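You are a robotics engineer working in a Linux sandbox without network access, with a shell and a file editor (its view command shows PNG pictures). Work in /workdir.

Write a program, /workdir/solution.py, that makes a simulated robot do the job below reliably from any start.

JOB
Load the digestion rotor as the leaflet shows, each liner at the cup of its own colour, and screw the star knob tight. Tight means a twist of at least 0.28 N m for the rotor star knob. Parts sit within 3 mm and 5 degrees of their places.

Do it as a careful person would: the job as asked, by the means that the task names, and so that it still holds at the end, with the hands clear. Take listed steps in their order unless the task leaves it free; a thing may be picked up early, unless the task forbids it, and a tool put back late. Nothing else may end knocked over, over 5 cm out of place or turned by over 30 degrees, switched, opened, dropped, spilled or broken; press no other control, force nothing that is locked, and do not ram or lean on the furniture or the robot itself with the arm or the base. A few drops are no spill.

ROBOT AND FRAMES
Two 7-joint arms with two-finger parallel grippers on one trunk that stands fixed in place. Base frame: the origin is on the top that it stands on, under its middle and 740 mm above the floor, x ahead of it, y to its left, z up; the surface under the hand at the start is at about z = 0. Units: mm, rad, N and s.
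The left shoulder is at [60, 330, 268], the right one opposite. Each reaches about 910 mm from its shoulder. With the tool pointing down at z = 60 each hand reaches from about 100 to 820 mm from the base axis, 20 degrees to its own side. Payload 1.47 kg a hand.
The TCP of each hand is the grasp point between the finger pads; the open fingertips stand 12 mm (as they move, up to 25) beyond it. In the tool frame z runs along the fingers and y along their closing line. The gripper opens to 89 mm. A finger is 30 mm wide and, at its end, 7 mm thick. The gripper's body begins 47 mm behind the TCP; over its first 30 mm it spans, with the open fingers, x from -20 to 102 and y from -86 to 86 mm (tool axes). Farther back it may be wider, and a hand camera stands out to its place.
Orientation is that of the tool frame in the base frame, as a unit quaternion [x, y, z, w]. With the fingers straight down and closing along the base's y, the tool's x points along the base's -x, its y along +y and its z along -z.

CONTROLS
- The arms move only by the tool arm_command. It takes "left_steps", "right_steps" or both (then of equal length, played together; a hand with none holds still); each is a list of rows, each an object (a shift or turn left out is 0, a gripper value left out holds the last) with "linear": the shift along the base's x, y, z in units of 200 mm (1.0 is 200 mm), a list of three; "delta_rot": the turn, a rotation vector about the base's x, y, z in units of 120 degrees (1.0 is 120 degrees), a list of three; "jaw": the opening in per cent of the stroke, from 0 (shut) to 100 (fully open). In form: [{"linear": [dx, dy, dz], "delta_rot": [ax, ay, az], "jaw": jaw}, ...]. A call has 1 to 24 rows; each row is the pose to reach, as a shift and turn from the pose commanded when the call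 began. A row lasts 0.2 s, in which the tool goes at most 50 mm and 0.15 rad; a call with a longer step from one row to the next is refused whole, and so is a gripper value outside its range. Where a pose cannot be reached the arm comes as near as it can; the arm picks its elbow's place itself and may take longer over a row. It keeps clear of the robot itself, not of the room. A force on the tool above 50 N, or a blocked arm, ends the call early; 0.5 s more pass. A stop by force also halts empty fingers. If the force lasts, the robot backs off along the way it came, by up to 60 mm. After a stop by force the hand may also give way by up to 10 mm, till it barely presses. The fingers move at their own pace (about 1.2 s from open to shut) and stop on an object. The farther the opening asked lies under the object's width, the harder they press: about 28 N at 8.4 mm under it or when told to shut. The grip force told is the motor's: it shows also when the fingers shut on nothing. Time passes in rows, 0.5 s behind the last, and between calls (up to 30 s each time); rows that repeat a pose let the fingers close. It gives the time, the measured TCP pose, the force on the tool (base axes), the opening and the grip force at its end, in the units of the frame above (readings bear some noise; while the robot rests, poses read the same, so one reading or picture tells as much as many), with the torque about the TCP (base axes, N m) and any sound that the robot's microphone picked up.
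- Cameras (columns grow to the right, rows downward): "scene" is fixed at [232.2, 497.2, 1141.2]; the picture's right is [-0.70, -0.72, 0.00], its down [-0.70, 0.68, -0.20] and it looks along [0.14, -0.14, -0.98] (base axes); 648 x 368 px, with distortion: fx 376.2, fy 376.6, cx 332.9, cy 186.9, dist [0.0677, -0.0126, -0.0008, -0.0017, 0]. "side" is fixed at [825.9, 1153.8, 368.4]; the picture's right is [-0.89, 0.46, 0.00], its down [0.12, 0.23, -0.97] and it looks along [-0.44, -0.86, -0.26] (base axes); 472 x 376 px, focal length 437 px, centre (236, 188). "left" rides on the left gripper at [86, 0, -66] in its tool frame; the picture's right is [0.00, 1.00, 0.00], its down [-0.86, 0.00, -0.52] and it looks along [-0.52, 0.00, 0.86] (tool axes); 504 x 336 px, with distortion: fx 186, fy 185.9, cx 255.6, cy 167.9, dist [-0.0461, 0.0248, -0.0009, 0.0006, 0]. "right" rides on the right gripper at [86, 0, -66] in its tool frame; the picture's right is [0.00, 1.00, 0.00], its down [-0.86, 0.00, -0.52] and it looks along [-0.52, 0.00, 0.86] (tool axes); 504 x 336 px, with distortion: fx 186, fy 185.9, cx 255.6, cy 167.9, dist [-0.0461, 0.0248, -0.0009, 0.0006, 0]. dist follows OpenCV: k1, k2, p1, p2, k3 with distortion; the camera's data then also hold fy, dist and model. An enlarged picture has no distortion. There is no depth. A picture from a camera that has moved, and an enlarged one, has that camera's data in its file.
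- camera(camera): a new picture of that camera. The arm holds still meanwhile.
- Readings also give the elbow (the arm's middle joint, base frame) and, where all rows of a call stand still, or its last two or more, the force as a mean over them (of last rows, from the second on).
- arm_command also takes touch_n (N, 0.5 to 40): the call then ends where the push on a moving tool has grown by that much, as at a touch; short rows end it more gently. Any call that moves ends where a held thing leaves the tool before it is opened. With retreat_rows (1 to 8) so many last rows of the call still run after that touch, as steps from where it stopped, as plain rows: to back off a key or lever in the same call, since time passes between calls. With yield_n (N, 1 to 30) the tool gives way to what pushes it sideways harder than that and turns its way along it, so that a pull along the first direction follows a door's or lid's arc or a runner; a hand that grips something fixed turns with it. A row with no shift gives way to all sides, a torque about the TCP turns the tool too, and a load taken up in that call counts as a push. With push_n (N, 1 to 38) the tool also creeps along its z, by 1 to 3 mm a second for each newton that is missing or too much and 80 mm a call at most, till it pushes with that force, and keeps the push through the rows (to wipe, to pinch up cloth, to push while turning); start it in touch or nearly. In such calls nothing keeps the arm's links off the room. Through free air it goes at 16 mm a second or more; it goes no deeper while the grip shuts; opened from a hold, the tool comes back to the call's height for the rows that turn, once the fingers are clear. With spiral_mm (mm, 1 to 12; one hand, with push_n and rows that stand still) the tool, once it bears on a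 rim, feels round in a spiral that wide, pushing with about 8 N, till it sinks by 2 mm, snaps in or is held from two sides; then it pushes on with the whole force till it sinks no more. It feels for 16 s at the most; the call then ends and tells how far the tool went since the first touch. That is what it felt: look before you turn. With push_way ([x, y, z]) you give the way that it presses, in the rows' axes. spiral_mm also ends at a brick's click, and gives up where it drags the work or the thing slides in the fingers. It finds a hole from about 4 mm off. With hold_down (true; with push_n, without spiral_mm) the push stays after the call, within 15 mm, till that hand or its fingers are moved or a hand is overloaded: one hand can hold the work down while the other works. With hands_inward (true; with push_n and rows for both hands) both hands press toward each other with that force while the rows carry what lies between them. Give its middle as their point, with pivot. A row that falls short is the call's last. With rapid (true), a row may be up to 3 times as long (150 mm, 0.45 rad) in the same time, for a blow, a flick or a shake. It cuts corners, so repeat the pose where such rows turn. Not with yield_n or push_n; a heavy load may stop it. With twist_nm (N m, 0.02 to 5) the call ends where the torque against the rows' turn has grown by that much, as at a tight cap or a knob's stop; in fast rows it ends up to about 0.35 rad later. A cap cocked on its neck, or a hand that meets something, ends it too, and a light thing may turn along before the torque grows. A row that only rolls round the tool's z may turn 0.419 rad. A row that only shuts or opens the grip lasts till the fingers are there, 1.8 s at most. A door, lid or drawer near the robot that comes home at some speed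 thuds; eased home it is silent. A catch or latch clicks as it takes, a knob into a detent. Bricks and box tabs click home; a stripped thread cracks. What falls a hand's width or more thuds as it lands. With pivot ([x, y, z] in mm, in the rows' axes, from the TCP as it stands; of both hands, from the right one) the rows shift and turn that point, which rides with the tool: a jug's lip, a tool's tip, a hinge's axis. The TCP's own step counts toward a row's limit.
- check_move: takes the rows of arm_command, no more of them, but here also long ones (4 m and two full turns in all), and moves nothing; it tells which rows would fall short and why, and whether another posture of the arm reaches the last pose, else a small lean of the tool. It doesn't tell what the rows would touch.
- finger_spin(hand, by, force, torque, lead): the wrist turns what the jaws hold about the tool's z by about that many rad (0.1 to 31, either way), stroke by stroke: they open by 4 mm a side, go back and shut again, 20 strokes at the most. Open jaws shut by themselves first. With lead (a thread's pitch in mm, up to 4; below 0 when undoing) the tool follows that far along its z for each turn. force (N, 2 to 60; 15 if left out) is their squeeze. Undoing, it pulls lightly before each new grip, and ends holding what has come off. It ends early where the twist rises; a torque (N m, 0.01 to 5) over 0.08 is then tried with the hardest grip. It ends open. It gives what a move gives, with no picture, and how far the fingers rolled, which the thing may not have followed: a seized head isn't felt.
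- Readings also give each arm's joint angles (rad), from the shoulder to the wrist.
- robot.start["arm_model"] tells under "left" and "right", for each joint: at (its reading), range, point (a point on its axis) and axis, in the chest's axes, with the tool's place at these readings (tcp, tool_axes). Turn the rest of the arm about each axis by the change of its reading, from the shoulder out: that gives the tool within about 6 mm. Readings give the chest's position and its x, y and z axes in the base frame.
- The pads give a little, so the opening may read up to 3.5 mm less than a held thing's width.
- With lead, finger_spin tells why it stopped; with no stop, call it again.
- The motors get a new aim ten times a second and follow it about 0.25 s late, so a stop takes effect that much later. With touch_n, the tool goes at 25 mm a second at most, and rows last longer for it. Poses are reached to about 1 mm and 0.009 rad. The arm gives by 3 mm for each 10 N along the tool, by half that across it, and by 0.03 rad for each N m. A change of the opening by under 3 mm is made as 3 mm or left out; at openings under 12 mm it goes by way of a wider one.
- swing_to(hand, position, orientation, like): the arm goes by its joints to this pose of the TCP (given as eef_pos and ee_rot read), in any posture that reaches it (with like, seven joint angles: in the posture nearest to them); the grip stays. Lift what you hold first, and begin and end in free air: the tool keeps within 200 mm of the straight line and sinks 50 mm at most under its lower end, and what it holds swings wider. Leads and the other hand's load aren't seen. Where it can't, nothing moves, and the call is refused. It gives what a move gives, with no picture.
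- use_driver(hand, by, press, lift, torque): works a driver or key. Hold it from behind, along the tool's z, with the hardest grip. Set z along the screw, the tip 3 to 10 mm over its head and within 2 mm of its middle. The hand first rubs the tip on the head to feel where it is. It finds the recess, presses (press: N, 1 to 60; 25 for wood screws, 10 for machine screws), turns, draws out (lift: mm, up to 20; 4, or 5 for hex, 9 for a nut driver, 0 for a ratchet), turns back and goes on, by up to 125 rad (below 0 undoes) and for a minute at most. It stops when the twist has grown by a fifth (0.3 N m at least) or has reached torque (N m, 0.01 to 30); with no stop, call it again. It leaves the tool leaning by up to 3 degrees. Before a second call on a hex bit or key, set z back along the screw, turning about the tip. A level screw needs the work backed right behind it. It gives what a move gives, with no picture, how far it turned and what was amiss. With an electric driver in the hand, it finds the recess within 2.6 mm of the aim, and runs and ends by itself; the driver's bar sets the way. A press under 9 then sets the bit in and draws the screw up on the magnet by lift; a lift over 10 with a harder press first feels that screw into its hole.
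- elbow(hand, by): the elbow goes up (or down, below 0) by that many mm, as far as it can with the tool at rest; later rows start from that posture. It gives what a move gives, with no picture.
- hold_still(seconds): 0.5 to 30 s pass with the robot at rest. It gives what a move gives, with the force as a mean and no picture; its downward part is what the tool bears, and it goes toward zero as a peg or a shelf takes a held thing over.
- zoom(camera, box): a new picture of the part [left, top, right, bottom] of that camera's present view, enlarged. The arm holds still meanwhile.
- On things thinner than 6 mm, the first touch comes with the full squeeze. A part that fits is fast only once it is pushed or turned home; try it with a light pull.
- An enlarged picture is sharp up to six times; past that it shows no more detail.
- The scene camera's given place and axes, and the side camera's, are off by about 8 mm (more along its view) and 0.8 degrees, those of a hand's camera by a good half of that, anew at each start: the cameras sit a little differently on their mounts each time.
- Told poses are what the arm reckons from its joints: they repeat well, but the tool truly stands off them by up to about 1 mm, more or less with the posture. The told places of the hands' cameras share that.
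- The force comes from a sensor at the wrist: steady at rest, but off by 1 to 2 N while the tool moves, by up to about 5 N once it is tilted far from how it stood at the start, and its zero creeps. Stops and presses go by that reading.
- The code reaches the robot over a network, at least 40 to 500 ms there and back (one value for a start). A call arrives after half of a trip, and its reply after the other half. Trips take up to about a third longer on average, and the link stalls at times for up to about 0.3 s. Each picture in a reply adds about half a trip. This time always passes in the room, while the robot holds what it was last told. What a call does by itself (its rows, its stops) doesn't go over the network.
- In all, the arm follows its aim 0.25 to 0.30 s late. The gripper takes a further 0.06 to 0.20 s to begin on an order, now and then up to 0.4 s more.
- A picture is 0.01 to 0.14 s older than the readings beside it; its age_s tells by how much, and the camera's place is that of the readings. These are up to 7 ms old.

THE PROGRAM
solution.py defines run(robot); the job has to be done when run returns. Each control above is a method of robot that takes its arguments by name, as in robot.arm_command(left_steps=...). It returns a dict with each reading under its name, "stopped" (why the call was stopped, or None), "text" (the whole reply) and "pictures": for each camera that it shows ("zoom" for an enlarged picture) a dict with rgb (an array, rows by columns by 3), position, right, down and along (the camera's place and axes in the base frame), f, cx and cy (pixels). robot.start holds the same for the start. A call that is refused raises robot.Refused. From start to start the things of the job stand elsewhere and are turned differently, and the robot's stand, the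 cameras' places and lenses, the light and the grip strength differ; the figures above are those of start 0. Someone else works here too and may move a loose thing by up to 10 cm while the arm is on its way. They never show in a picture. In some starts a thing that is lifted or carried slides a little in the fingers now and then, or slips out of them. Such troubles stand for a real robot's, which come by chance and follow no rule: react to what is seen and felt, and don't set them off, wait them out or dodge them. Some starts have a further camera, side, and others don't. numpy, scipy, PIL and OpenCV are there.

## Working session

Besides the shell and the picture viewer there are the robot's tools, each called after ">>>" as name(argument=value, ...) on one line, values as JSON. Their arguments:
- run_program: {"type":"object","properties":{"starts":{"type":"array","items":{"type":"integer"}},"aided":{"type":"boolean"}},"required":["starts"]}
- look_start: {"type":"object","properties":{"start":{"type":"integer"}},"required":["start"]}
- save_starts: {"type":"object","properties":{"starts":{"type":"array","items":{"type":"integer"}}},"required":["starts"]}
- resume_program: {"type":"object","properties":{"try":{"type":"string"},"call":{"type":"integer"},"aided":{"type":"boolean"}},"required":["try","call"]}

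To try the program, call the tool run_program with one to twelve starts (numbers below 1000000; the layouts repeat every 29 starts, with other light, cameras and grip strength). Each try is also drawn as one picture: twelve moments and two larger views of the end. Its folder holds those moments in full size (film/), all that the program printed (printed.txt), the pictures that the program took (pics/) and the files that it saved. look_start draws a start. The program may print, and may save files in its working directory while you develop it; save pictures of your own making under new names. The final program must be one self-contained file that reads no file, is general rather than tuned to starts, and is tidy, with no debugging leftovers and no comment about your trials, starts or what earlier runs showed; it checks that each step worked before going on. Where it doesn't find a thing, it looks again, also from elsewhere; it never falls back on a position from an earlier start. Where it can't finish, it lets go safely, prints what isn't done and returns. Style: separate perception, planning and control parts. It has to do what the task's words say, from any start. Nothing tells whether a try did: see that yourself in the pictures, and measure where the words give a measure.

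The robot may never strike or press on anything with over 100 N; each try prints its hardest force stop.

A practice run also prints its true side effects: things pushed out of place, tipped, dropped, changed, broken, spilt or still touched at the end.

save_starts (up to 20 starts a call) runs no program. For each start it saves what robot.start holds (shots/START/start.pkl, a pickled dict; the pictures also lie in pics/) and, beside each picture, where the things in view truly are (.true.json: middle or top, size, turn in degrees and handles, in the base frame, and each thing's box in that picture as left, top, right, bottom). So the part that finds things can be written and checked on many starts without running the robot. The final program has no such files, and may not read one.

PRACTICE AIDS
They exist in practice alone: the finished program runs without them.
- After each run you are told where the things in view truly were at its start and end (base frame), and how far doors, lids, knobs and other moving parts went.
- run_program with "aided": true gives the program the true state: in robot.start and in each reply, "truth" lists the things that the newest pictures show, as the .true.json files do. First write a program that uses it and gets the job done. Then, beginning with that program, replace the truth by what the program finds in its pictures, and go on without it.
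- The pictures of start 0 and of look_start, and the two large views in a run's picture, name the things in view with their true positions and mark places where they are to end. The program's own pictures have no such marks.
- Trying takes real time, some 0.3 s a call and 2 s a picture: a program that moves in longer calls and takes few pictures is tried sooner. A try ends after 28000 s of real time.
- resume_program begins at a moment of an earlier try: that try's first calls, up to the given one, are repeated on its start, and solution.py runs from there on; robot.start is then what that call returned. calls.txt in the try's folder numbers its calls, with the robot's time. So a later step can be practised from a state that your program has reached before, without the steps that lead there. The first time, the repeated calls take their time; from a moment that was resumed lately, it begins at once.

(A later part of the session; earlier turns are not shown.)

```bash
cd /workdir && sed -n 304,680p src/i_job.py
```

```text
    def look_for_fallen(self, spot):
        """Adds the lost parts that lie round a spot, on the table or on other things."""
        room, screens = self.bare_room(), self.screens()
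        picture = self.hand.close_up(spot * [1, 1, 0] + arc(190.0, 20.0, 16)[0])
        eye = picture.pose.p
        debug_picture(picture, [], [], "search")

        def could_lie(middles):
            return (room.distance(middles, 30.0) > 5) & ~hidden(middles, eye, room.things) & room.in_front(middles, eye)

        near_rotor = level_distance(spot, self.rotor.pose.p) <= 150
        for perched, kind in itertools.product((False, True) if near_rotor else (False,), KIT):
            if not any(part.kind is kind for part in self.lost):
                continue
            search = (self.rotor.pose.p, 120.0, PERCHES) if perched else (spot, 240.0, RESTS[kind])
            for hint in find_fallen(picture, kind, *search, could_lie)[:4]:
                log("fallen?", kind.name, hint.middle, np.degrees(hint.pose.tilt), hint.score)
                if kind in self.missing():
                    close = self.hand.close_up(thing_skin(hint, 1.3))
                    part = settle_fallen(close, hint, screens, 8.0)
                    debug_picture(close, [part], screens, "fallen")
                    if shown_share(close, part, screens) > 0.5:
                        self.admit(close, part)

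    def review(self, picture):
        """Brings the parts that a picture shows well up to date; those that are gone are looked for in it."""
        for part in list(self.loose):
            screens = self.screens(part)
            if picture.scale(part.top) < 0.5 or level_distance(part.top, picture.pose.p) > 260 \
                    or shown_share(picture, part, screens) < (0.7 if part.stands else 0.5):
                continue
            if part.stands:
                view, seen = picture, fit_pose(picture, settle(picture, part, screens, 6.0), screens, STANDING)
                seen.pose = Pose.standing(*seen.pose.p[:2], yaw=seen.pose.yaw)
            else:
                view = self.hand.close_up(thing_skin(part, 1.3))
                seen = find_again(view, part, screens, 8.0)
                log("review fallen", seen.kind.name, seen.middle, seen.middle - part.middle, np.degrees(seen.pose.tilt), seen.score)
                debug_picture(view, [seen], screens, "review")
            if seen.score > 0.7 or seen.score > (0.35 if part.stands else 0.5) and coloured_like(view, seen):
                part.pose, part.score = seen.pose, seen.score
            else:
                log("gone", part.kind.name, part.pose.p, seen.score)
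                self.loose.remove(part)
                self.lost.append(part)
        if self.missing():
            self.look_for_standing(picture)

    def look_round(self, spot, all_sides=False):
        """Looks at a spot from one side after another, until all parts are known or, if asked, from all sides."""
        for picture in self.tour(spot, 320.0):
            self.review(picture)
            if self.lost:
                self.look_for_fallen(spot)
            if not (all_sides or self.missing()):
                return

    def search(self, far=True):
        """Looks round the spots where parts were lost and then, if `far`, all over the table, until all are known."""
        spots = [part.pose.p for part in self.lost]
        if far:
            grid = self.leaflet.place([(across, back, 0) for across in (-560, -190, 190, 560) for back in (-380, -20)])
            spots += sorted([self.rotor.pose.p, *grid], key=lambda spot: level_distance(spot, self.rotor.pose.p))
        for spot in spots:
            if self.missing():
                self.look_round(spot)


class Loader:
    """The steps of the leaflet."""
    TRIES = 10

    def __init__(self, bench):
        self.bench = bench
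        self.checked = set()   # seats whose parts were seen to sit well
        self.tried = []        # tool poses that the present step has used
        self.twist = None      # of the knob, once it is tight

    @property
    def hand(self):
        return self.bench.hand

    def seats(self):
        """All seats in the leaflet's order; within a step, the cup that is most hemmed in by the robot comes first."""
        bench = self.bench
        cups = sorted(enumerate(bench.colours), key=lambda cup: level_distance(
            bench.rotor.pose.place(Seat(SLEEVE, *cup).pose.p), bench.hands[0].arm.shoulder))
        return [Seat(kind, *cup) for kind in (SLEEVE, LINER, LID) for cup in cups] + [Seat(CROSS), Seat(KNOB)]

    def work(self):
        """Goes through the steps in their order, trying again after any trouble."""
        troubles = Counter()
        while self.twist is None:
            seat = next((seat for seat in self.seats() if seat not in self.checked), None)
            try:
                if seat is None:
                    self.twist = self.tighten()
                else:
                    self.load(seat)
            except SETBACKS as trouble:
                log("TRACE", "" if isinstance(trouble, Trouble) else __import__("traceback").format_exc())
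                print(f"{seat or 'tightening'}: {trouble}")
                troubles[seat] += 1
                if troubles[seat] == self.TRIES:
                    raise Unfinished(f"{self.TRIES} tries at one step failed")
                with suppress(*SETBACKS):
                    self.recover(seat, trouble)

    def load(self, seat):
        if self.hand.held:
            self.check_grip()
            if not (seat.takes(self.hand.held) and self.put_options(self.hand, seat, self.hand.held, self.hand.width)):
                self.set_aside()
        if self.hand.held is None:
            self.fetch(seat)
        if seat not in self.bench.loaded:
            self.insert(seat)
        self.inspect(seat)
        self.checked.add(seat)
        self.tried.clear()
        self.hand.wary = False

    @contextmanager
    def trying(self, tool):
        """Notes a tool pose that leads to trouble."""
        try:
            yield
        except Trouble:
            self.tried.append(tool)
            raise

    def untried_first(self, hand, options):
        """Ranks (worth, tool pose) pairs anew, so that a second try differs from the first.

        Where the arm fell short, it is to differ in the lean or in the hand.
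        """
        def doubts(tool):
            balked = [other for other in hand.balked if np.linalg.norm(tool.p - other.p) < 40]
            same_lean = sum(abs(tool.tilt - other.tilt) < 0.08 for other in balked)
            return sum(tool.is_near(other, 15.0, 0.15) for other in self.tried) + len(balked) + same_lean

        return sorted(((worth - 8 * doubts(tool), tool) for worth, tool in options), key=lambda option: -option[0])

    # ---- Taking a part

    def put_options(self, hand, seat, held, width, room=None):
        """Tool poses at which a hand seats a part held in this way, best first."""
        rotor, let_go = self.bench.rotor.pose, seat.let_go(held.pose)
        if -held.pose.R[2, 2] < np.cos(0.15 if seat.kind is KNOB else 0.65) or let_go > 32:
            return []
        place = rotor @ seat.pose.raised(let_go)
        outward = None if seat.cup is None else heading(place.p - rotor.p)
        room = (room or self.bench.room()).cleared(place.p, SLEEVE, LINER)
        turns = QUARTER_TURNS if seat.kind is CROSS else ANY_TURN
        gap, rise = width + RELEASE_SPARE, seat.hover - place.p[2]
        return self.untried_first(hand, put_poses(hand.arm, room, held.pose, gap, place, turns, rise, outward))

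    def plans(self, hand, seat, parts):
        """Ways for a hand to take one of these standing parts for a seat."""
        plans, room, grip = [], self.bench.room_for(hand), GRIPS[seat.kind]
        styles = [(12 * abs(lean) + 9 * grip.depths.index(depth), lean, depth)
                  for lean in np.radians(LEANS) for depth in grip.depths]
        for cost, lean, depth in sorted(styles, key=lambda style: style[0]):
            if any(plan.worth > max(11 - cost, 0) for plan in plans):
                break
            for part in parts:
                picks = self.untried_first(hand, pick_poses(hand.arm, room, part, lean, depth))
                for worth, tool in picks[:3 if part.kind is CROSS else 1]:
                    puts = self.put_options(hand, seat, held_by(tool, part), grip.width, room)
                    worth = (min(worth, puts[0][0]) if puts else worth - 45) - cost - 4 * self.bench.hands.index(hand)
                    plans.append(Plan(worth, hand, part, tool, grip.width, direct=bool(puts)))
        return plans

    def best_plan(self, seat, parts):
        """The best way to take one of these standing parts, or None. The arm nearer to the rotor is asked first."""
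        plans = []
        for hand in self.bench.hands:
            if not any(plan.worth > GOOD_PLAN for plan in plans):
                plans += self.plans(hand, seat, parts)
        return max(plans, key=lambda plan: plan.worth, default=None)

    def righting_options(self, hand, part, spare=PICK_SPARE):
        room = self.bench.room_for(hand)
        spots = self.bench.free_spots(hand.arm, room)
        return self.untried_first(hand, righting_poses(hand.arm, room, part, spare, spots))

    def righting_plan(self):
        """The best way to take a part that has fallen, or has landed on something; or None."""
        fallen, plans = [part for part in self.bench.loose if not part.stands], []
        for part in fallen:
            if part.upright and (plan := self.best_plan(self.seat_of(part), [part])):
                return replace(plan, direct=False)
        for hand, spare, part in itertools.product(self.bench.hands, (PICK_SPARE, 7.0), fallen):
            if not part.upright and not any(plan.worth > HANDY for plan in plans):
                cost = 6 * self.bench.hands.index(hand) + 0.5 * (PICK_SPARE - spare)
                plans += [Plan(worth - cost, hand, part, tool, GRIPS[part.kind].girth, spare)
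                          for worth, tool in self.righting_options(hand, part, spare)[:1]]
        return max(plans, key=lambda plan: plan.worth, default=None)

    def clearing_plan(self, parts):
        """A way to take away the standing part that is nearest to one of these; or None."""
        def nearness(other):
            return min(distance_to(part, thing_skin(other)).min() for part in parts)

        for other in sorted((other for other in self.bench.loose if other.stands and other not in parts), key=nearness):
            plan = self.best_plan(self.seat_of(other), [other]) if nearness(other) < 70 else None
            if plan is not None:
                return replace(plan, direct=False)
        return None

    def seat_of(self, part):
        return next(seat for seat in self.seats() if seat.takes(part) and seat not in self.bench.loaded)

    def count_in_seated(self):
        """Counts as loaded what was taken for loose, but is on its seat."""
        bench = self.bench
        for seat, part in itertools.product(self.seats(), list(bench.loose)):
            rider = carried(bench.rotor.pose.inverse(), [part])[0]
            if seat not in bench.loaded and seat.takes(part) and seat.bears(rider):
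                bench.loose.remove(part)
                bench.loaded[seat] = rider

    def fetch(self, seat):
        """Takes a part for an empty seat.

        Before that it stands up what has fallen, and moves what is in the way or badly placed.
        """
        bench, looked_again = self.bench, False
        for _ in range(10):
            if seat not in bench.loaded and not any(map(seat.takes, bench.loose)):
                bench.search()
            self.count_in_seated()
            if seat in bench.loaded:
                return
            parts = list(filter(seat.takes, bench.loose))
            if not parts:
                raise Unfinished(f"no part was found for the {seat}")
            standing = [part for part in parts if part.stands]
            plan = self.righting_plan() or self.best_plan(seat, standing) or self.clearing_plan(parts)
            if plan is None:
                if looked_again:
                    raise Unfinished(f"the part for the {seat} is out of reach")
                bench.make_way(parts[0].middle)
                bench.look_round(parts[0].middle, all_sides=True)
                looked_again = True
                continue
            log("choice", plan.hand.side, plan.worth, plan.direct)
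            if plan.hand is not self.hand:
                bench.take_over(plan.hand)
            self.pick(plan)
            if plan.direct:
                return
            self.set_aside()
        raise Trouble("no grip was found that can seat the part")

    def pick(self, plan):
        """Goes over a part, looks at it afresh, grips it and lifts it."""
        bench, hand, part = self.bench, self.hand, plan.part
        planned, gap = replace(part), plan.width + plan.spare
        hand.set_gap(gap)
        with self.trying(plan.tool):
            hand.travel(plan.tool.raised(OVER_PARTS), bench.room())
        bench.review(hand.picture())
        if part not in bench.loose:
            raise Trouble("the part is no longer where it was")
        if planned.upright and part.upright:
            if part.kind.period:
                tool = part.pose @ planned.pose.inverse() @ plan.tool
            else:
                tool = plan.tool.shifted(part.pose.p - planned.pose.p)
            options = best_descents(hand.arm, bench.room().without(part), [tool], gap, OVER_PARTS)
        else:
            options = [] if planned.upright else self.righting_options(hand, part, plan.spare)
        if not options:
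            raise Trouble("the way down to the part is not free")
        tool = max(options, key=lambda option: option[0] + 4 * option[1].is_near(plan.tool, 15.0, 0.15))[1]
        log("pick", part.kind.name, part.colour, part.pose.p, "moved", part.middle - planned.middle, part.score, polar(hand.arm, tool))
        with self.trying(tool):
            if not tool.is_near(plan.tool, 15.0, 0.15):
                hand.travel(tool.raised(OVER_PARTS), bench.room())
            self.grip(part, tool, plan.width)
            self.unstick()
            bench.loose.remove(part)
            hand.move(tool.raised(OVER_PARTS), 30.0)
        self.check_grip()

    def grip(self, part, tool, width):
        """Comes straight down on a part and closes on it, with a look just over it and, if it stands, beside it."""
        hand = self.hand
        hand.check_way(tool)
        hand.move(tool.raised(hand.tool.p[2] - tool.p[2]))
        brink = thing_skin(part)[:, 2].max() + 8 - tool.place(hand.skin())[:, 2].min()
        for stop in (tool.raised(brink), tool):
            if hand.feel_down(stop, touch=5.0) and hand.tool.p[2] > tool.p[2] + 2.0:
                raise TableInDoubt("the hand met something on the way down")
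            if stop is not tool or part.stands:
                seen = self.confirm(part)
        hand.close_on(width, 16.0 if part.toppled and part.kind.small else None)
        held = held_by(hand.tool, seen)
        hand.held = held.shifted(held.middle * [0, -1, 0])

    def confirm(self, part):
        """The part from close by, if it is still where the fingers are heading."""
        picture, screens = self.hand.close_up(thing_skin(part, 1.3)), self.bench.screens(part)
        seen = fit_pose(picture, settle(picture, part, screens, 3.0), screens, STANDING if part.stands else LEANING)
        if seen.score < 0.4 and not part.stands:
            seen = find_again(picture, part, screens, 4.0)
        log("confirm", part.kind.name, seen.score, seen.middle - part.middle, shown_share(picture, part, screens))
        debug_picture(picture, [seen], screens, "confirm")
        if seen.score < 0.4 or level_distance(seen.middle, part.middle) > 4.5:
            raise Trouble("the part is no longer where it was")
        return seen

    def unstick(self):
        """Lifts a gripped part a little, and leaves it if it doesn't come freely."""
        hand = self.hand
        tool = hand.tool
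        if hand.play(straight(tool, tool.raised(12), 4.0), touch_n=10.0) and hand.grips:
            hand.play([tool, tool])
            hand.release()
            raise Trouble("the part does not come free")

    def check_grip(self):
        if not self.hand.grips:
            raise Trouble("the part has left the fingers")

    # ---- Setting a part down

    def set_down_pose(self):
        """A tool pose that leaves the held part on the table, as upright and as easy to take again as may be."""
        hand, room = self.hand, self.bench.room()
        gap, spots = hand.width + RELEASE_SPARE, self.bench.free_spots(hand.arm, room)
        for tilt, rest in rests_of(hand.held, gap):
            lying, ranked = tilt > ON_ITS_SIDE, []
            turns = ANY_TURN[::4] if lying else ANY_TURN
            for spot in spots:
                options = put_poses(hand.arm, room, rest.inverse(), gap, Pose.standing(*spot), turns, OVER_PARTS)
                for _, tool in self.untried_first(hand, options)[:6 if lying else 1]:
                    part = carried(tool, [hand.held])[0]
                    if room.distance(thing_skin(part), 30.0).min() > 12:
                        ranked.append((self.handiness(part), tool))
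                        if ranked[-1][0] > HANDY:
                            return tool
            if ranked:
                return max(ranked, key=lambda option: option[0])[1]
        raise Unfinished(f"there is no free spot to set the {hand.held.kind.name} down")

    def handiness(self, part):
        """The worth of the next grip on a part that is let go like this: to its seat or, if it lies, to standing."""
        if part.upright:
            plan = self.best_plan(self.seat_of(part), [part.shifted(-part.lowest * UP)])
            return 0.0 if plan is not None and plan.direct else -np.inf
        if part.pose.tilt <= ON_ITS_SIDE:
            return 0.0
        part = part.tipped(np.radians(124 if part.kind is LID else 90))
        options = self.righting_options(self.hand, part.shifted(-part.lowest * UP))
        return options[0][0] if options else -np.inf

    def glance_at_held(self):
        """Brings the held part's pose up to date if it can be made out."""
        hand = self.hand
        with suppress(Trouble):
            self.measure_held(hand.close_up(thing_skin(hand.load, 1.5)))
        self.check_grip()

    def set_aside(self):
        """Leaves the held part on the table."""
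        bench, hand = self.bench, self.hand
        self.glance_at_held()
        planned = self.set_down_pose()
        place = planned @ hand.held.pose
        log("set down", hand.held.kind.name, place.p, np.degrees(place.tilt), polar(hand.arm, planned))
        with self.trying(planned):
            hand.travel(planned.raised(OVER_PARTS), bench.room())
            self.glance_at_held()
            tool = place @ hand.held.pose.inverse()
            if not tool.is_near(planned, 8.0, 0.06):
```

```bash
cd /workdir && cat src/e_planning.py
```

```text
# ======================================================================================
# Planning
# ======================================================================================

DOWN = np.diag([1.0, -1.0, -1.0])   # the tool with its fingers straight down and its camera toward +x
FULL_GAP = 88.8
OVER_PARTS = 122.0                  # a height that clears every part standing on the table
OVER_ROTOR = SPINDLE_TOP + 15
MOST_ROLL = 2.4                     # of the wrist, either way from having the camera outward
PICK_SPARE, RELEASE_SPARE = 14.0, 9.0   # by how much the fingers open wider than a part
KNOB_STEP = KNOB.period / 2             # grips this far apart each have one pad on a lobe and one across two
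LEANS = (0, 10, -10, 20, -20, 30, -30, 40)  # degrees
ANY_TURN, QUARTER_TURNS = np.arange(36) * np.pi / 18, np.arange(4) * np.pi / 2
MOST_LEAN = np.radians(77)


@dataclass(frozen=True)
class Grip:
    """Where a kind of part is gripped: from above when it stands, across its body when it has fallen."""
    width: float
    depths: tuple     # of the fingertips under the part's top: a deep, secure one, then any that needs less room
    girth: float      # the width of its body
    stations: tuple   # heights in the part at which its body may be gripped, the best first


GRIPS = {SLEEVE: Grip(40.0, (44.0, 18.0), 40.0, (42, 56, 28, 70, 14, 80, 4)),
         LINER: Grip(32.0, (42.0, 17.0), 32.0, (66, 82, 52, 96, 36, 20, 6)),
         LID: Grip(18.0, (13.0,), 36.0, (10.5,)),
         CROSS: Grip(48.0, (18.0,), 48.0, (23,)),
         KNOB: Grip(42.0, (17.0,), 42.0, (12,))}


# ---- The shapes of the robot and the room ---------------------------------------------

def tool_turn(yaw, lean=0.0):
    """The tool with its camera toward `yaw` and its fingertips leaning away from the camera."""
    return turn(yaw) @ DOWN @ spin([0.0, -lean, 0.0])


def fingertip(gap):
    """How far the fingertips stand beyond the TCP."""
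    return np.sqrt(59 ** 2 - (gap / 2 - 7.5) ** 2) - 34


def box_skin(step, *ranges):
    """Points on the faces of a box."""
    axes = [np.linspace(low, high, max(int(np.ceil((high - low) / step)), 1) + 1) for low, high in ranges]
    points = np.array(list(itertools.product(*axes)))
    return points[np.any(np.isclose(points[..., None], np.array(ranges)), axis=(1, 2))]


@lru_cache
def hand_skin(gap):
    """Points on the hand and its camera, in the tool frame."""
    tip, inner = fingertip(gap), gap / 2
    link_y, link_z = 52 + 0.39 * gap, -39 - 0.31 * gap
    finger = np.vstack([box_skin(11, (-16, 16), (inner, inner + 7), (tip - 9, tip)),
                        box_skin(11, (-16, 16), (inner, inner + 14), (tip - 40, tip - 9)),
                        *(box_skin(16, (-16, 16), (y - 8, y), (z - 20, z))
                          for y, z in np.linspace((inner + 17, tip - 42), (link_y, link_z), 4))])
    return np.vstack([finger, finger * [1, -1, 1],
                      box_skin(14, (-27, 27), (-51, 51), (-70, -47)), box_skin(19, (-37, 37), (-51, 51), (-155, -70)),
                      box_skin(12, (-55, -37), (-17, 17), (-120, -84)), box_skin(14, (75, 108), (-14, 14), (-100, -64)),
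                      box_skin(14, (50, 75), (-14, 14), (-125, -90))])


def fingers(tool, gap):
    """The fingers as a thing that hides others from the hand's camera."""
    tip = fingertip(gap)
    pads = [(x, side * (gap / 2 + 6), 7.0, tip - 40, tip + 1) for x in (-11, 0, 11) for side in (-1, 1)]
    links = [(x, side * (gap / 2 + y), 14.0, -70, tip - z)
             for x in (-6, 6) for side in (-1, 1) for y, z in ((13, 30), (30, 50))]
    return Thing(Kind("fingers", tuple(pads + links)), tool)


def rod(start, end, radius):
    axis = np.asarray(end, float) - start
    length = np.linalg.norm(axis)
    return Thing(Kind("rod", ((0, 0, radius, -0.6 * radius, length + 0.6 * radius),)),
                 Pose(np.asarray(start, float), turn_between(UP, axis / length)))


MAST = [Thing(Kind("mast", ((0, 0, 47.0, 0, 87.0),) + tuple((x, y, 18.0, 85.0, 106.0) for x in range(-105, 57, 20)
                                                            for y in (-12, 12))), Pose.standing(0, 0)),
        rod((-5, 0, 105), (-190, 0, 815), 19.0)]


@dataclass
class Room:
    """What is in an arm's way: things, the leaflet (known to within `doubt`) and the walls behind and beside it."""
    things: list
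    leaflet: Pose
    doubt: float = 0.0

    def without(self, *things):
        return replace(self, things=[thing for thing in self.things if thing not in things])

    def cleared(self, spot, *kinds):
        """The room without the things of these kinds that stand at a spot."""
        return self.without(*(thing for thing in self.things
                              if thing.kind in kinds and level_distance(thing.pose.p, spot) < 10))

    def behind_leaflet(self, points):
        """The distance of points from the leaflet and the walls."""
        across, back, up = np.moveaxis((points - self.leaflet.p) @ self.leaflet.R, -1, 0)
        stand = np.maximum(np.maximum(np.abs(across) - LEAFLET_WIDTH / 2, up - LEAFLET_LENGTH * np.cos(LEAFLET_LEAN)),
                           up * np.sin(LEAFLET_LEAN) - back * np.cos(LEAFLET_LEAN))
        return np.min([stand, WALL_BEHIND_LEAFLET - back, WALL_LEFT_OF_LEAFLET + across], axis=0) - self.doubt

    def distance(self, points, horizon=120.0):
        """The distance of points from the nearest obstacle, exact up to `horizon`."""
        distance = self.behind_leaflet(points)
        for thing in self.things:
            centre, radius = thing.ball
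            near = ((points - centre) ** 2).sum(-1) < (radius + horizon) ** 2
            distance[near] = np.minimum(distance[near], distance_to(thing, points[near]))
        return distance

    def in_front(self, points, eye):
        """Whether points can be seen from `eye` past the leaflet."""
        return self.behind_leaflet(np.linspace(points, eye, 16)).min(0) > -self.doubt

    def could_stand(self, spots):
        """Whether a part's middle could be over these spots of the table."""
        return self.distance(spots * [1, 1, 0] + 6 * UP, 30.0) > 8


class Linkage:
    """An arm in the posture that keeps its elbow up, in the upright plane through its wrist."""
    FOREARM_KINK = 0.222
    WRIST_SPAN = 144.0, 636.0   # least and greatest distance from the shoulder
    COLUMN_RADIUS = 68.0        # the robot keeps its hand out of a column this wide,
    FOOT = 11.0, 96.0           # which at the foot reaches farther ahead by this much, up to this height
    KEEP_OUT = 62.0             # and it keeps its two arms this far apart
    ELBOW_RADIUS = 105.0        # the joint's housing and the forearm's kink stand out this far
    ELBOW_STRAY = 130.0         # in rows, the elbow may drift out of its plane by this much

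    def __init__(self, model, chest):
        joints, tool = chest.place(model["point"]), chest.place(model["tcp"])
        self.shoulder = joints[1]
        self.upper, self.fore = np.linalg.norm(joints[3] - joints[1]), np.linalg.norm(joints[5] - joints[3])
        self.back = (tool - joints[5]) @ chest.R @ model["tool_axes"][2]
        self.aside = np.sqrt(np.sum((tool - joints[5]) ** 2) - self.back ** 2)
        self.sense = np.sign(model["axis"][0][2])

    def posture(self, p, R, most_roll=MOST_ROLL):
        """For tool poses: the arm's bends (shoulder, elbow, wrist, behind the tool), and its slack in mm."""
        along = R[..., 2]
        hub = p - self.back * along
        forearm = toward(heading(hub - self.shoulder))
        for _ in range(3):
            outward = unit(forearm - along * (forearm * along).sum(-1, keepdims=True))
            wrist = hub - self.aside * outward
            ray = wrist - self.shoulder
            span, radius, level = np.linalg.norm(ray, axis=-1), level_distance(ray, 0), toward(heading(ray))
            cosine = (self.upper ** 2 + span ** 2 - self.fore ** 2) / (2 * self.upper * span)
            rise = (np.arctan2(ray[..., 2], radius) + np.arccos(np.clip(cosine, -1, 1)))[..., None]
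            elbow = self.shoulder + self.upper * (level * np.cos(rise) + UP * np.sin(rise))
            drop = np.arcsin(unit(wrist - elbow)[..., 2:]) - self.FOREARM_KINK
            forearm = level * np.cos(drop) + UP * np.sin(drop)
        bend = -(along * (UP * np.cos(drop) - level * np.sin(drop))).sum(-1)
        roll = np.arccos(np.clip((R[..., 0] * outward).sum(-1), -1, 1))
        slack = np.min([span - self.WRIST_SPAN[0], self.WRIST_SPAN[1] - span,
                        level_distance(hub, self.shoulder) - self.aside - 45,
                        200 * (bend - 0.25), 200 * (most_roll - roll), 200 * (2.9 - np.abs(heading(ray)))], axis=0)
        return np.stack([np.broadcast_to(self.shoulder, p.shape), elbow, wrist, hub], axis=-2), slack

    def roll(self, tool):
        return wrap(heading(tool.R[:, 0]) - heading(tool.p - self.shoulder))

    def rough_joints(self, tool, joints):
        """Joint angles that lead to this posture, with the wrist rolled the short way from where `joints` have it."""
        roll = joints[6] + wrap(-self.sense * self.roll(tool) - joints[6])
        return np.array([self.sense * heading(tool.p - self.shoulder), 0.0, 0.0, 2.0, 0.0, 1.3, roll])

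    def shape(self, tool, elbow=None, spare=KEEP_OUT):
        """The whole arm as things, thicker by `spare`."""
        shoulder, planned, wrist, hub = self.posture(tool.p, tool.R)[0]
        elbow = planned if elbow is None else elbow
        links = [(shoulder * [1, 1, 0] + 28 * UP, shoulder, 52.0), (shoulder, elbow, 65.0), (elbow, wrist, 65.0),
                 (wrist, hub, 55.0), (hub, tool.p, 55.0), (*tool.place([[0, -60, -60], [0, 60, -60]]), 45.0),
                 (*tool.place([[0, 0, -95], [85, 0, -85]]), 38.0)]
        return [rod(start, end, radius + spare) for start, end, radius in links]

    def margins(self, room, tools, skin):
        """For each tool pose, how far the arm and `skin` keep from the room and the table; and the arm's slack.

        The fingertips may come down to the table.
        """
        p, R = stacked(tools)
        bends, slack = self.posture(p, R)
        links = np.concatenate([bends, (p - 155 * R[..., 2])[:, None]], axis=1)
        links = np.linspace(links[:, :-1], links[:, 1:], 8, axis=2)
        arm = (np.minimum(room.distance(links), links[..., 2]) - np.array([60, 58, 48, 45])[:, None]).min((1, 2))
        elbow = room.distance(bends[:, 1], 150.0) - self.ELBOW_RADIUS
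        points = skin @ R.transpose(0, 2, 1) + p[:, None]
        column = np.hypot(level_distance(points, self.shoulder), np.maximum(points[..., 2] - self.shoulder[2], 0))
        foot = np.maximum(level_distance(points, self.shoulder + [self.FOOT[0], 0, 0]) - self.COLUMN_RADIUS,
                          points[..., 2] - self.FOOT[1])
        hand = np.min([room.distance(points, 45.0), column - self.COLUMN_RADIUS, foot], axis=(0, 2))
        return np.min([arm, elbow, hand, points[:, skin[:, 2] < -25, 2].min(1)], axis=0), slack

    def is_cramped(self, room, tools):
        """Whether at one of these tool poses a drifting elbow could touch something."""
        reach = self.ELBOW_RADIUS + self.ELBOW_STRAY
        return room.distance(self.posture(*stacked(tools))[0][:, 1], reach).min() < reach


# ---- Where to grip, and where to look from --------------------------------------------

def grip_pose(kind, yaw, lean, depth, cornered=1.0):
    """The tool in a part's own frame, gripping it. A leaning pad takes the part more or less near its lower corner."""
    R, aside = tool_turn(yaw, lean), 18 * lean * cornered
    contact = np.array([aside, 0.0, fingertip(GRIPS[kind].width)])
    corner_drop = (16 - abs(aside)) * np.sin(abs(lean))
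    return Pose((kind.height - depth + corner_drop) * UP - R @ contact, R)


def best_descents(arm, room, tools, gap, rise, penalties=0.0):
    """Tool poses that the hand can come straight down to from `rise` above: (worth, pose), best first."""
    p, R = stacked(tools)
    slack = np.min([arm.posture(p + height * UP, R)[1] for height in np.linspace(0, rise, 4)], axis=0)
    ranked = []
    for tool, spare, penalty in zip(tools, slack, np.broadcast_to(penalties, len(tools))):
        if spare > 0:
            heights = np.linspace(0, rise, int(rise / 35) + 2)
            margin = arm.margins(room, [tool.raised(height) for height in heights], hand_skin(gap))[0].min()
            if margin > 1:
                worth = np.interp(margin, (1, 3.5, 5, 14), (-15, 0, 5, 14)) + np.interp(spare, (0, 6, 30), (-6, 0.6, 3))
                ranked.append((worth - 1.5 * abs(arm.roll(tool)) - penalty, tool))
    return sorted(ranked, key=lambda item: -item[0])


def pick_poses(arm, room, part, lean, depth, rise=OVER_PARTS):
    """Tool poses with this lean that grip a standing part from above: (worth, pose), best first."""
    yaws = KNOB_STEP * (np.arange(10) + 0.5) if part.kind is KNOB else np.arange(24) * np.pi / 12
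    upright = Pose.standing(*part.pose.p, yaw=part.pose.yaw)
    corners = [1.0] if abs(lean) < 0.3 else [1.0, 0.55, 0.1] if part.kind.long else [1.0, 0.55]
    grips = list(itertools.product(yaws, corners))
    tools = [upright @ grip_pose(part.kind, yaw, lean, depth, cornered) for yaw, cornered in grips]
    penalties = [6 * (1 - cornered) for _, cornered in grips]
    return best_descents(arm, room.without(part), tools, GRIPS[part.kind].width + PICK_SPARE, rise, penalties)


def put_poses(arm, room, hold, gap, place, turns, rise, view=None):
    """Tool poses that set a held part (at `hold` in the tool frame) at `place`, the camera toward `view` if given."""
    tools = [place @ Pose.standing(0, 0, yaw=yaw) @ hold.inverse() for yaw in turns]
    askew = 0.0 if view is None else np.abs(wrap(np.array([tool.yaw for tool in tools]) - view))
    return best_descents(arm, room, tools, gap, rise, 6 * np.maximum(askew - 1.3, 0))


def held_by(tool, part):
    """A part in the frame of a tool that grips it."""
    return carried(tool.inverse(), [part])[0].facing(-UP)


def rests_of(held, gap):
    """Ways to leave a held part on the table at the origin, the most upright first: (the part's tilt, tool pose)."""
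    skin, closing = hand_skin(gap), held.pose.R[1]

    def rest(R):
        """The tool with the part turned like this, and how far over the table the part is let go."""
        part = Thing(held.kind, Pose(np.zeros(3), R))
        tool = part.pose @ held.pose.inverse()
        lowest = min(part.lowest, (tool.place(skin)[:, 2] - np.where(skin[:, 2] < -25, 6.0, 1.0)).min())
        return tool.raised(-lowest), part.lowest - lowest

    if abs(closing[2]) > 0.35:   # held askew, it can only be left as it is
        yield Pose(np.zeros(3), DOWN @ held.pose.R).tilt, rest(DOWN @ held.pose.R)[0]
        return
    for tilt in np.radians((0, 90) if held.kind.long else range(0, 121, 12)):
        for side in (1, -1):
            tool, drop = rest(spin([0.0, side * tilt, 0.0]) @ turn(np.pi / 2 - heading(closing)))
            if -tool.R[2, 2] > np.cos(MOST_LEAN) and drop < (0.1 if held.kind.long else 8.0):
                yield tilt, tool
                break


def within_reach(arm, rest, spots):
    """Whether the arm can set a part down in this way at some of the spots."""
    turns = np.array([turn(yaw) for yaw in ANY_TURN[::2]])
    p = np.array(spots)[:, None] + turns @ rest.p
    R = np.broadcast_to(turns @ rest.R, p.shape + (3,))
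    return (np.minimum(arm.posture(p, R)[1], arm.posture(p + OVER_PARTS * UP, R)[1]) > 5).sum() > 6


def body_grips(part, yaws):
    """Tool poses that grip a fallen part's body with the closing line level, each with a penalty."""
    grip = GRIPS[part.kind]
    for yaw, lean, station, bite in itertools.product(yaws, np.radians(range(-60, 46, 15)), grip.stations, (13.5, 7.5)):
        contact, R = part.pose.place(station * UP), tool_turn(yaw, lean)
        drop = min(bite, contact[2] - 2.5)   # of the pads' lowest corner under the contact
        aside = (16 - 0.75 * drop) * np.clip(lean / 0.8, -1, 1)
        behind = (drop - (16 - abs(aside)) * np.sin(abs(lean))) / np.cos(lean)
        tool = Pose(contact - R @ [aside, 0.0, fingertip(grip.girth) - behind], R)
        yield tool, 4 * lean ** 2 + grip.stations.index(station) + 3 * (bite < 10)


def righting_poses(arm, room, part, spare, spots):
    """Grips on a fallen part as (worth, pose), best first. The more upright it can be left at the spots, the better.

    A small part that is hemmed in is taken from any side, just to get it into the open.
    """
    def descents(yaws, offsets=(0.0,)):
        tools, penalties = zip(*((tool.shifted(offset * toward(tool.yaw)), penalty + 0.5 * abs(offset))
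                                 for tool, penalty in body_grips(part, yaws) for offset in offsets))
        options = best_descents(arm, room.without(part), tools, girth + spare, OVER_PARTS, penalties)
        return [option for option in options if distance_to(part, option[1].place(hand_skin(girth + 6))).min() > 1.5]

    girth, ranked = GRIPS[part.kind].girth, []
    square = heading(part.pose.R[:, 2]) + np.array([0, np.pi])
    for worth, tool in descents(square if np.sin(part.pose.tilt) > 0.1 else ANY_TURN[::3]):
        rests = ((tilt, rest) for tilt, rest in rests_of(held_by(tool, part), girth + RELEASE_SPARE)
                 if within_reach(arm, rest, spots))
        ranked += [(worth - 25 * tilt - 6 * (1 + rest.R[2, 2]), tool) for tilt, rest in itertools.islice(rests, 1)]
    if not ranked and part.kind.small:
        return [(worth - 70, tool) for worth, tool in descents(ANY_TURN[::2], (0.0, -9.0, 9.0))]
    return sorted(ranked, key=lambda item: -item[0])


def free_turns(arm, room, tool):
    """How far the hand on the knob can turn back and on, as whole numbers of steps (back first)."""
    limits = []
    for way in (1, -1):
        tools = [Pose(tool.p, turn(way * half * KNOB_STEP / 2) @ tool.R) for half in range(1, 17)]
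        margin, slack = arm.margins(room, tools, hand_skin(GRIPS[KNOB].width + PICK_SPARE))
        limits.append(way * (int(np.argmin(np.append((margin > 6) & (slack > 0), False))) // 2))
    return limits


# ---- Ways through the air -------------------------------------------------------------

def polar(arm, tool):
    """A tool pose as heading, radius, height, roll and tilt (two numbers) about the arm's column."""
    angle, roll = heading(tool.p - arm.shoulder), arm.roll(tool)
    tilt = Rotation.from_matrix(turn(-angle - roll) @ tool.R @ DOWN).as_rotvec()
    return np.array([angle, level_distance(tool.p, arm.shoulder), tool.p[2], roll, *tilt])


def from_polar(arm, x):
    return Pose(arm.shoulder * [1, 1, 0] + x[1] * toward(x[0]) + x[2] * UP, turn(x[0] + x[3]) @ spin(x[4:]) @ DOWN)


def polar_leg(arm, start, end):
    """Tool poses a row apart from one polar pose to another."""
    change = end - start
    length = np.linalg.norm([change[0] * max(start[1], end[1]), change[1], change[2]])
    angle = abs(change[0] + change[3]) + np.linalg.norm(change[4:])
    count = int(np.ceil(max(length / 40, angle / 0.135)))
    return [from_polar(arm, start + change * step / count) for step in range(1, count + 1)]


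def detours(a, b):
    """Lists of stops that lead from one polar pose to another, the plainest first."""
    def by_way_of(radii, lift, slant=0.0):
        stops = [a + slant * (b - a), b + slant * (a - b)]
        for stop, radius in zip(stops, radii):
            stop[1:3] = radius, max(a[2], b[2]) + lift
        return [a, *stops, b]

    yield [a, b]
    for lift, bulge, slant in sorted(itertools.product((0, 40, 90, 160), (0, 70, -70, 150, -150), (0.0, 0.25)),
                                     key=lambda detour: detour[0] + abs(detour[1]) + 100 * detour[2]):
        yield by_way_of((a[1] + bulge, b[1] + bulge), lift, slant)
    for lift, radius in itertools.product((0, 70, 150), (min(a[1], b[1]), 350, 230)):
        yield by_way_of((radius, radius), lift)


def plan_way(arm, room, start, goal, skin, roll=None):
    """Legs of tool poses from start to goal that keep clear of the room, or None."""
    def slack(tools):
        """On the way, the wrist's roll only goes from what it is to what it is to be."""
        return arm.posture(*stacked(tools), most_roll=np.inf)[1].min()

    a, b = polar(arm, start), polar(arm, goal)
    if roll is not None:
        a[3] = roll + wrap(a[3] - roll)
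    margins = arm.margins(room, [start, goal], skin)[0]
    best, best_cost = None, np.inf
    for stops in detours(a, b):
        legs = [leg for leg in (polar_leg(arm, *pair) for pair in zip(stops, stops[1:])) if leg]
        tools = [tool for leg in legs for tool in leg]
        if not tools:
            return []
        if slack(tools) < min(slack([start, goal]), 0) - 5:
            continue
        margin = arm.margins(room, tools, skin)[0]
        gone = np.array([[np.linalg.norm(tool.p - end.p) for end in (start, goal)] for tool in tools])
        wanted = np.minimum((margins - 2 + 0.15 * gone).min(1), 22.0)
        cost = np.maximum(wanted - margin, 0).max()
        if cost < best_cost and margin.min() > min(*margins, 10.0) - 3:
            best, best_cost = legs, cost
        if best_cost == 0:
            break
    return best


def parking_poses(arm, room, work):
    """Poses for an idle arm that it can swing to from the last spot of the work, the farthest from them all first."""
    angles = np.radians(np.arange(-160, 161, 10))
    home = np.abs(angles - heading(work[-1] - arm.shoulder)).argmin()
    found = []
    for radius, height in ((190, 550), (260, 470), (260, 550), (330, 470), (330, 550), (450, 420), (450, 500)):
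        tools = [from_polar(arm, np.array([angle, radius, height, 0, 0, 0, 0])) for angle in angles]
        margin, slack = arm.margins(room, tools, hand_skin(FULL_GAP))
        free = (margin > 20) & (slack > 0)
        for i, tool in enumerate(tools):
            if free[min(i, home):max(i, home) + 1].all():
                bends = np.vstack([arm.posture(tool.p, tool.R)[0][1:], tool.place([100, 0, 0])])
                distances = level_distance(bends[:, None], work).min(1)
                apart = min(distances.min() + 0.2 * distances.mean(), 650)
                found.append((apart + 0.2 * height - 0.1 * radius - 2 * abs(angles[i] - angles[home]), tool))
    return [tool for _, tool in sorted(found, key=lambda item: -item[0])]


def viewing_pose(arm, room, spot, height, roll, skin):
    """A free pose with this roll, as nearly at `height` over the spot as may be; or None."""
    angle, radius = heading(spot - arm.shoulder), level_distance(spot, arm.shoulder)
    changes = sorted(itertools.product((0, 40, -40, 90, -90, -160, -240), (0, 50, 100)), key=lambda c: abs(c[0]) + c[1])
    for outward, upward in changes:
        tool = from_polar(arm, np.array([angle, radius + outward, height + upward, roll, 0, 0, 0]))
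        margin, slack = arm.margins(room, [tool], skin)
        if margin[0] > 20 and slack[0] > 0:
            return tool
    return None
```

```bash
cd /workdir && cat t_337.py; grep -n "" runs/070_start337/log.txt | sed -n 1,5p; grep -n "short\|lost at\|found\|TROUBLE\|trouble" runs/070_start337/log.txt | cut -c1-220 | tail -40
```

```text
from devlib import *
d='runs/070_start337'; n=337
T=true_things(n); R=[t for t in T if t.kind is ROTOR][0]; L=true_leaflet(n)
S=start(n); chest=Pose(np.array(S["chest position"]),np.array(S["chest axes"]).T)
arms={s:Linkage(S['arm_model'][s],chest) for s in ('left','right')}
loaded=[Thing(SLEEVE,R.pose@Seat(SLEEVE,i).pose) for i in (1,2,3)]
loose=[t for t in T if t.kind not in (ROTOR,SLEEVE)]
others=[R]+loaded+loose
p=pic_of(d,177)
g=Thing(SLEEVE,Pose.standing(429,164.6,64.7-42)).turned(spin(np.radians(36)*toward(np.radians(112+90))))
part=settle_fallen(p,g,others,8.)
room=Room(others+MAST,L,6.)
if __name__=='__main__':
    print(part.middle,np.degrees(part.pose.tilt),np.degrees(heading(part.pose.R[:,2])),part.score,part.top,part.pose.p,(R.pose@Seat(SLEEVE,0).pose).p)
    square=heading(part.pose.R[:,2])+np.array([0,np.pi])
    for side,arm in arms.items():
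        rows=[]
        for tool,pen in body_grips(part,square):
            hs=np.linspace(0,122,5)
            m,s=arm.margins(room,[tool.raised(h) for h in hs],hand_skin(47))
            own=distance_to(part,tool.place(hand_skin(46))).min()
            rows.append((round(m.min(),1),round(s.min()),round(own,1),round(np.degrees(tool.yaw)),round(np.degrees(np.arcsin(tool.R[2,0]))),tool.p.round().tolist()))
        rows.sort(key=lambda r:-r[0]); print(side); [print('  ',*r) for r in rows[:10]]
1:  1 swung right [ 0.91 -0.41 -0.15  1.86 -0.06  1.68 -2.38] [ 0.33 -0.5   0.75]
2:  2 swung right [ 0.75 -0.61 -0.02  1.58 -0.01  2.17 -2.42] [ 0.01 -0.38  0.1 ]
3:  3 swung right [ 0.58 -0.61 -0.    1.58  0.    2.17 -1.63] [ 0.23 -0.07  0.  ]
4:  4 swung right [ 0.47 -0.61 -0.    1.58  0.    2.17 -0.81] [-0.    0.05 -0.2 ]
5:  5 swung right [ 0.33 -0.61  0.01  1.58  0.01  2.17 -0.01] [ 0.16 -0.08 -0.2 ]
18: 16 found sleeve [561.94 226.87  41.71] 0.00 0.94 None True True 
19: 17 found sleeve [225.25 284.03  41.87] 0.00 0.96 None True True 
20: 18 found sleeve [614.87 365.01  41.66] 0.00 0.95 None True True 
21: 19 found sleeve [491.   623.8   41.62] 0.00 0.95 None True True 
22: 20 found lid [357.18 366.03  13.96] 0.00 0.91 None True True 
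23: 21 found lid [472.88 258.01  13.96] 0.00 0.92 None True True 
24: 22 found cross [478.72 423.91  14.45] 0.00 0.91 None True True 
25: 23 found liner [235.09 200.9   52.08] 0.00 0.86 yellow True True 
26: 24 found knob [495.79 361.11  10.52] 0.00 0.46 None False True 
27: 25 found knob [421.86 386.11  10.52] 0.00 0.42 None False True 
28: 26 found knob [520.14 433.97  10.53] 0.00 0.42 None False True 
30: 29 found liner [165.2   67.98  51.99] 0.00 0.87 blue True True 
31: 30 found liner [267.13  -7.78  52.03] 0.00 0.86 green True True 
32: 31 found lid [153.47 222.46  13.96] 0.00 0.88 None True True 
33: 32 found knob [124.28 128.96  10.49] 0.00 0.36 None True True 
34: 33 found knob [190.5   66.01  10.5 ] 0.00 0.00 None True True 
35: 34 found liner [278.3  164.09  51.99] 0.00 0.14 None False True 
36: 35 found knob [60.   -8.99 10.5 ] 0.00 0.00 None True True 
38: 38 found liner [269.97 -81.51  51.99] 0.00 0.86 red True True 
39: 39 found knob [108.6  134.06  10.46] 0.00 0.95 None True True 
41: 42 found lid [ 202.71 -134.28   13.98] 0.00 0.86 None True True 
65: 62   down True short 0.19 [0.15 0.17 0.19] [0.1 0.  0.5] 39.30
90: 85   down True short 0.91 [0.72 0.07 0.91] [0.2 0.  0.4] 38.70
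115:107   down True short 0.07 [-0.07 -0.3   0.07] [0.  0.3 0.4] 40.00
143:132   down True short 30.95 [ 0.    0.61 30.95] [-0.1  0.2  0.7] 38.70
145:133 PRINT sleeve at the green cup: the part stopped 31 mm short of its seat
152:139 lost at [371.13 135.38 264.04] 29.90
153:142 found sleeve [419.79 180.96  56.01] 0.00 0.33 None True True 0.00
155:145 found sleeve [419.82 180.3   55.99] 0.00 0.39 None True True 0.17
159:147 found sleeve [427.82 160.34  66.14] 85.92 0.55 None True True 0.44
162:148 found sleeve [429.33 161.84  63.41] 84.80 0.50 None True True 0.44
165:149 found sleeve [442.59 174.4   26.57] 82.48 0.25 None True True 0.16
170:151 found sleeve [425.12 160.06  72.89] 38.46 0.76 None True True 0.38
```

```bash
cd /workdir && sed -n 116,215p runs/070_start337/log.txt | cut -c1-200; cat runs/070_start337/calls.txt | sed -n 124,145p | cut -c1-260
```

```text
110 measure sleeve 0.97 shift [ 0.72 -0.77  0.25] top [ 0.38 -0.41  0.25] tilt 0.05
110    pic 21
110   coloured True
110   seated sleeve at the yellow cup [ 0.19 -0.79  0.25] 0.05
110 choice left 7.16 True
112 arrived left [ 0.18 -1.    0.16  2.87  0.05  1.42 -0.53] 
113 pick sleeve None [223.14 282.82   0.  ] moved [-2.11 -1.2   0.13] 0.95 [ -0.28 170.71  66.08  -0.5    0.     0.17  -0.  ]
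117 confirm sleeve 0.95 [ 0.52 -0.31 -0.16] 1.00
117    pic 22
119 confirm sleeve 0.87 [ 0.45 -0.33 -0.14] 1.00
119    pic 23
120 gripped 38.70 23.2 [0.2 0.3 0. ]
122 put sleeve at the green cup 15.72 [ -0.45 420.89  79.95  -0.02   0.     0.17  -0.  ]
123 arrived left [ 0.1  -0.04  0.35  2.    0.01  1.35 -0.03] 
124 held 0.74 shift [-0.61 -0.61 -0.08] turn [-0.13  0.08  0.  ] gap 38.70
124    pic 24
124 measure rotor 0.84 shift [-1.    0.13  0.21] top [-1.    0.13  0.21] tilt 0.00
124    pic 25
126 held 0.79 shift [-0.23 -0.17  0.37] turn [-0.01  0.03  0.  ] gap 38.70
126    pic 26
126 measure rotor 0.80 shift [-0.17 -0.34 -0.11] top [-0.17 -0.34 -0.11] tilt 0.00
126    pic 27
126   off [-0.09 -0.09 56.55] 0.26 [ 0.11  0.08  0.35  2.2  -0.04  1.03  0.01]
129     [call 129 arm_command] stopped in row 2 (left hand): the force on the tool changed by as much as was asked; the commanded pose now lies on the row's line, as far along as the tool got 
130     [call 130 arm_command] stopped in row 2 (left hand): the force on the tool changed by as much as was asked; the commanded pose now lies on the row's line, as far along as the tool got 
131     [call 131 arm_command] stopped in row 2 (left hand): the force on the tool changed by as much as was asked; the commanded pose now lies on the row's line, as far along as the tool got 
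132     [call 132 arm_command] stopped in row 2 (left hand): the force on the tool changed by as much as was asked; the commanded pose now lies on the row's line, as far along as the tool got 
132   down True short 30.95 [ 0.    0.61 30.95] [-0.1  0.2  0.7] 38.70
133 TRACE 
133 PRINT sleeve at the green cup: the part stopped 31 mm short of its seat
134     [call 134 arm_command] stopped in row 6 (left hand): the held thing left the tool; the commanded pose is now the measured one 
134 TEXT stopped in row 6 (left hand): the held thing left the tool; the commanded pose is now the measured one
137 arrived left [ 0.41 -0.36  0.11  2.11  0.04  1.39 -2.23] 
138 sight rotor 0.79 [381.81 138.65  -0.01] 0.14
139 TRACE 
139 PRINT sleeve at the green cup: the part has left the fingers
139 lost at [371.13 135.38 264.04] 29.90
142 found sleeve [419.79 180.96  56.01] 0.00 0.33 None True True 0.00
143 arrived left [ 0.41 -0.36  0.11  2.13  0.04  1.37 -2.24] 
145 found sleeve [419.82 180.3   55.99] 0.00 0.39 None True True 0.17
146    pic 28
146 fallen? sleeve [434.9 160.5  50. ] 90.00 0.43
147    pic 29
147 found sleeve [427.82 160.34  66.14] 85.92 0.55 None True True 0.44
147 fallen? sleeve [434.9 160.5  50. ] 90.00 0.40
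148    pic 30
148 found sleeve [429.33 161.84  63.41] 84.80 0.50 None True True 0.44
148 fallen? sleeve [450.9 176.5  20. ] 90.00 0.32
149    pic 31
149 found sleeve [442.59 174.4   26.57] 82.48 0.25 None True True 0.16
149 fallen? sleeve [410.9 200.5  50. ] 90.00 0.32
150    pic 32
150 fallen? sleeve [439.81 176.65  40.  ] 30.00 0.64
151    pic 33
151 found sleeve [425.12 160.06  72.89] 38.46 0.76 None True True 0.38
151 fallen? sleeve [447.81 192.65  40.  ] 30.00 0.63
151 fallen? sleeve [415.81 204.65  40.  ] 60.00 0.52
151 fallen? sleeve [323.81 104.65  90.  ] 30.00 0.48
152 arrived left [ 0.19 -0.37  0.28  2.13  0.1   1.37 -0.85] 
154 review fallen sleeve [428.88 160.3   70.11] [ 3.76  0.24 -2.78] 37.92 0.71
154    pic 34
155 arrived left [-0.09 -0.41  0.51  2.12  0.2   1.4   0.56] 
157 review fallen sleeve [430.21 163.33  66.74] [ 1.33  3.03 -3.37] 37.35 0.67
157    pic 35
159     [call 159 elbow] None 
159 TEXT left hand out of reach, approached as far as the arm can: row 1
159 elbow raised 70.00 52.77 [ 0.02 -0.4   0.42  2.13  0.16  1.38  2.05]
159 arrived left [ 0.02 -0.4   0.42  2.13  0.16  1.38  2.05] 
161 review fallen sleeve [429.35 164.37  64.56] [-0.86  1.04 -2.18] 36.42 0.71
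161    pic 36
162 measure sleeve 0.96 shift [ 1.6   1.01 -0.33] top [ 1.34  0.66 -0.33] tilt 0.35
162    pic 37
162   coloured True
162   seated sleeve at the red cup [0.44 1.25 0.4 ] 0.35
163 measure sleeve 0.98 shift [ 0.52 -0.98 -0.26] top [ 0.6  -0.8  -0.26] tilt 0.16
163    pic 38
163   coloured True
163   seated sleeve at the blue cup [0.55 0.33 0.29] 0.16
164 measure sleeve 0.95 shift [-0.53  1.53 -0.31] top [-0.41  1.09 -0.31] tilt 0.26
164    pic 39
164   coloured True
164   seated sleeve at the yellow cup [-0.12  0.8  -0.06] 0.26
165     [call 165 elbow] None 
165 elbow raised 45.00 52.75 [ 0.02 -0.4   0.42  2.13  0.16  1.38  2.04]
166 swung left [-0.   -0.31  0.01  2.    0.    1.45  1.83] [-0.24 -0.68  0.08]
167 swung left [-0.5  -0.25 -0.01  1.87 -0.    1.53  1.47] [ 0.81 -0.8  -0.43]
168 swung left [-1.   -0.19 -0.04  1.72 -0.01  1.61  1.1 ] [ 0.09 -0.34 -0.35]
169 swung left [-1.54 -0.11 -0.02  1.55 -0.    1.71  0.74] [1.03 0.02 0.33]
170 swung left [-1.73 -0.02 -0.35  1.36 -0.01  1.81  0.37] [-0.49 -0.17  0.02]
171 swung left [-2.02  0.12 -0.68  1.11  0.08  1.93 -0.05] [0.81 0.9  0.3 ]
171 arrived left [-2.02  0.12 -0.68  1.11  0.08  1.93 -0.05] 
172 arrived right [ 0.27 -0.61 -0.04  1.58 -0.02  2.17  0.05] 
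175     [call 175 elbow] None 
175 elbow raised 70.00 37.81 [-0.09 -0.28  0.45  2.04  0.13  1.35  2.09]
175 arrived left [-0.09 -0.28  0.45  2.04  0.13  1.35  2.09] 
177 review fallen sleeve [429.09 164.59  64.7 ] [-0.27  0.22  0.13] 36.35 0.73
177    pic 40
178 arrived left [ 0.09 -0.27  0.29  2.04  0.08  1.35  0.68] 
180 review fallen sleeve [428.96 164.72  63.79] [-0.12  0.14 -0.91] 36.31 0.72
180    pic 41
124 189.1 s zoom
125 191.6 s arm_command
126 191.7 s zoom
127 192.2 s check_move
128 193.7 s arm_command
129 194.8 s arm_command
130 195.9 s arm_command
131 197.1 s arm_command
132 198.2 s arm_command
133 199.9 s arm_command
134 201.4 s arm_command
135 201.5 s camera
136 205.0 s arm_command
137 208.2 s arm_command
138 208.4 s zoom
139 208.7 s zoom
140 210.1 s arm_command
141 210.2 s camera
142 210.7 s zoom
143 212.2 s arm_command
144 212.3 s camera
145 212.8 s zoom
```

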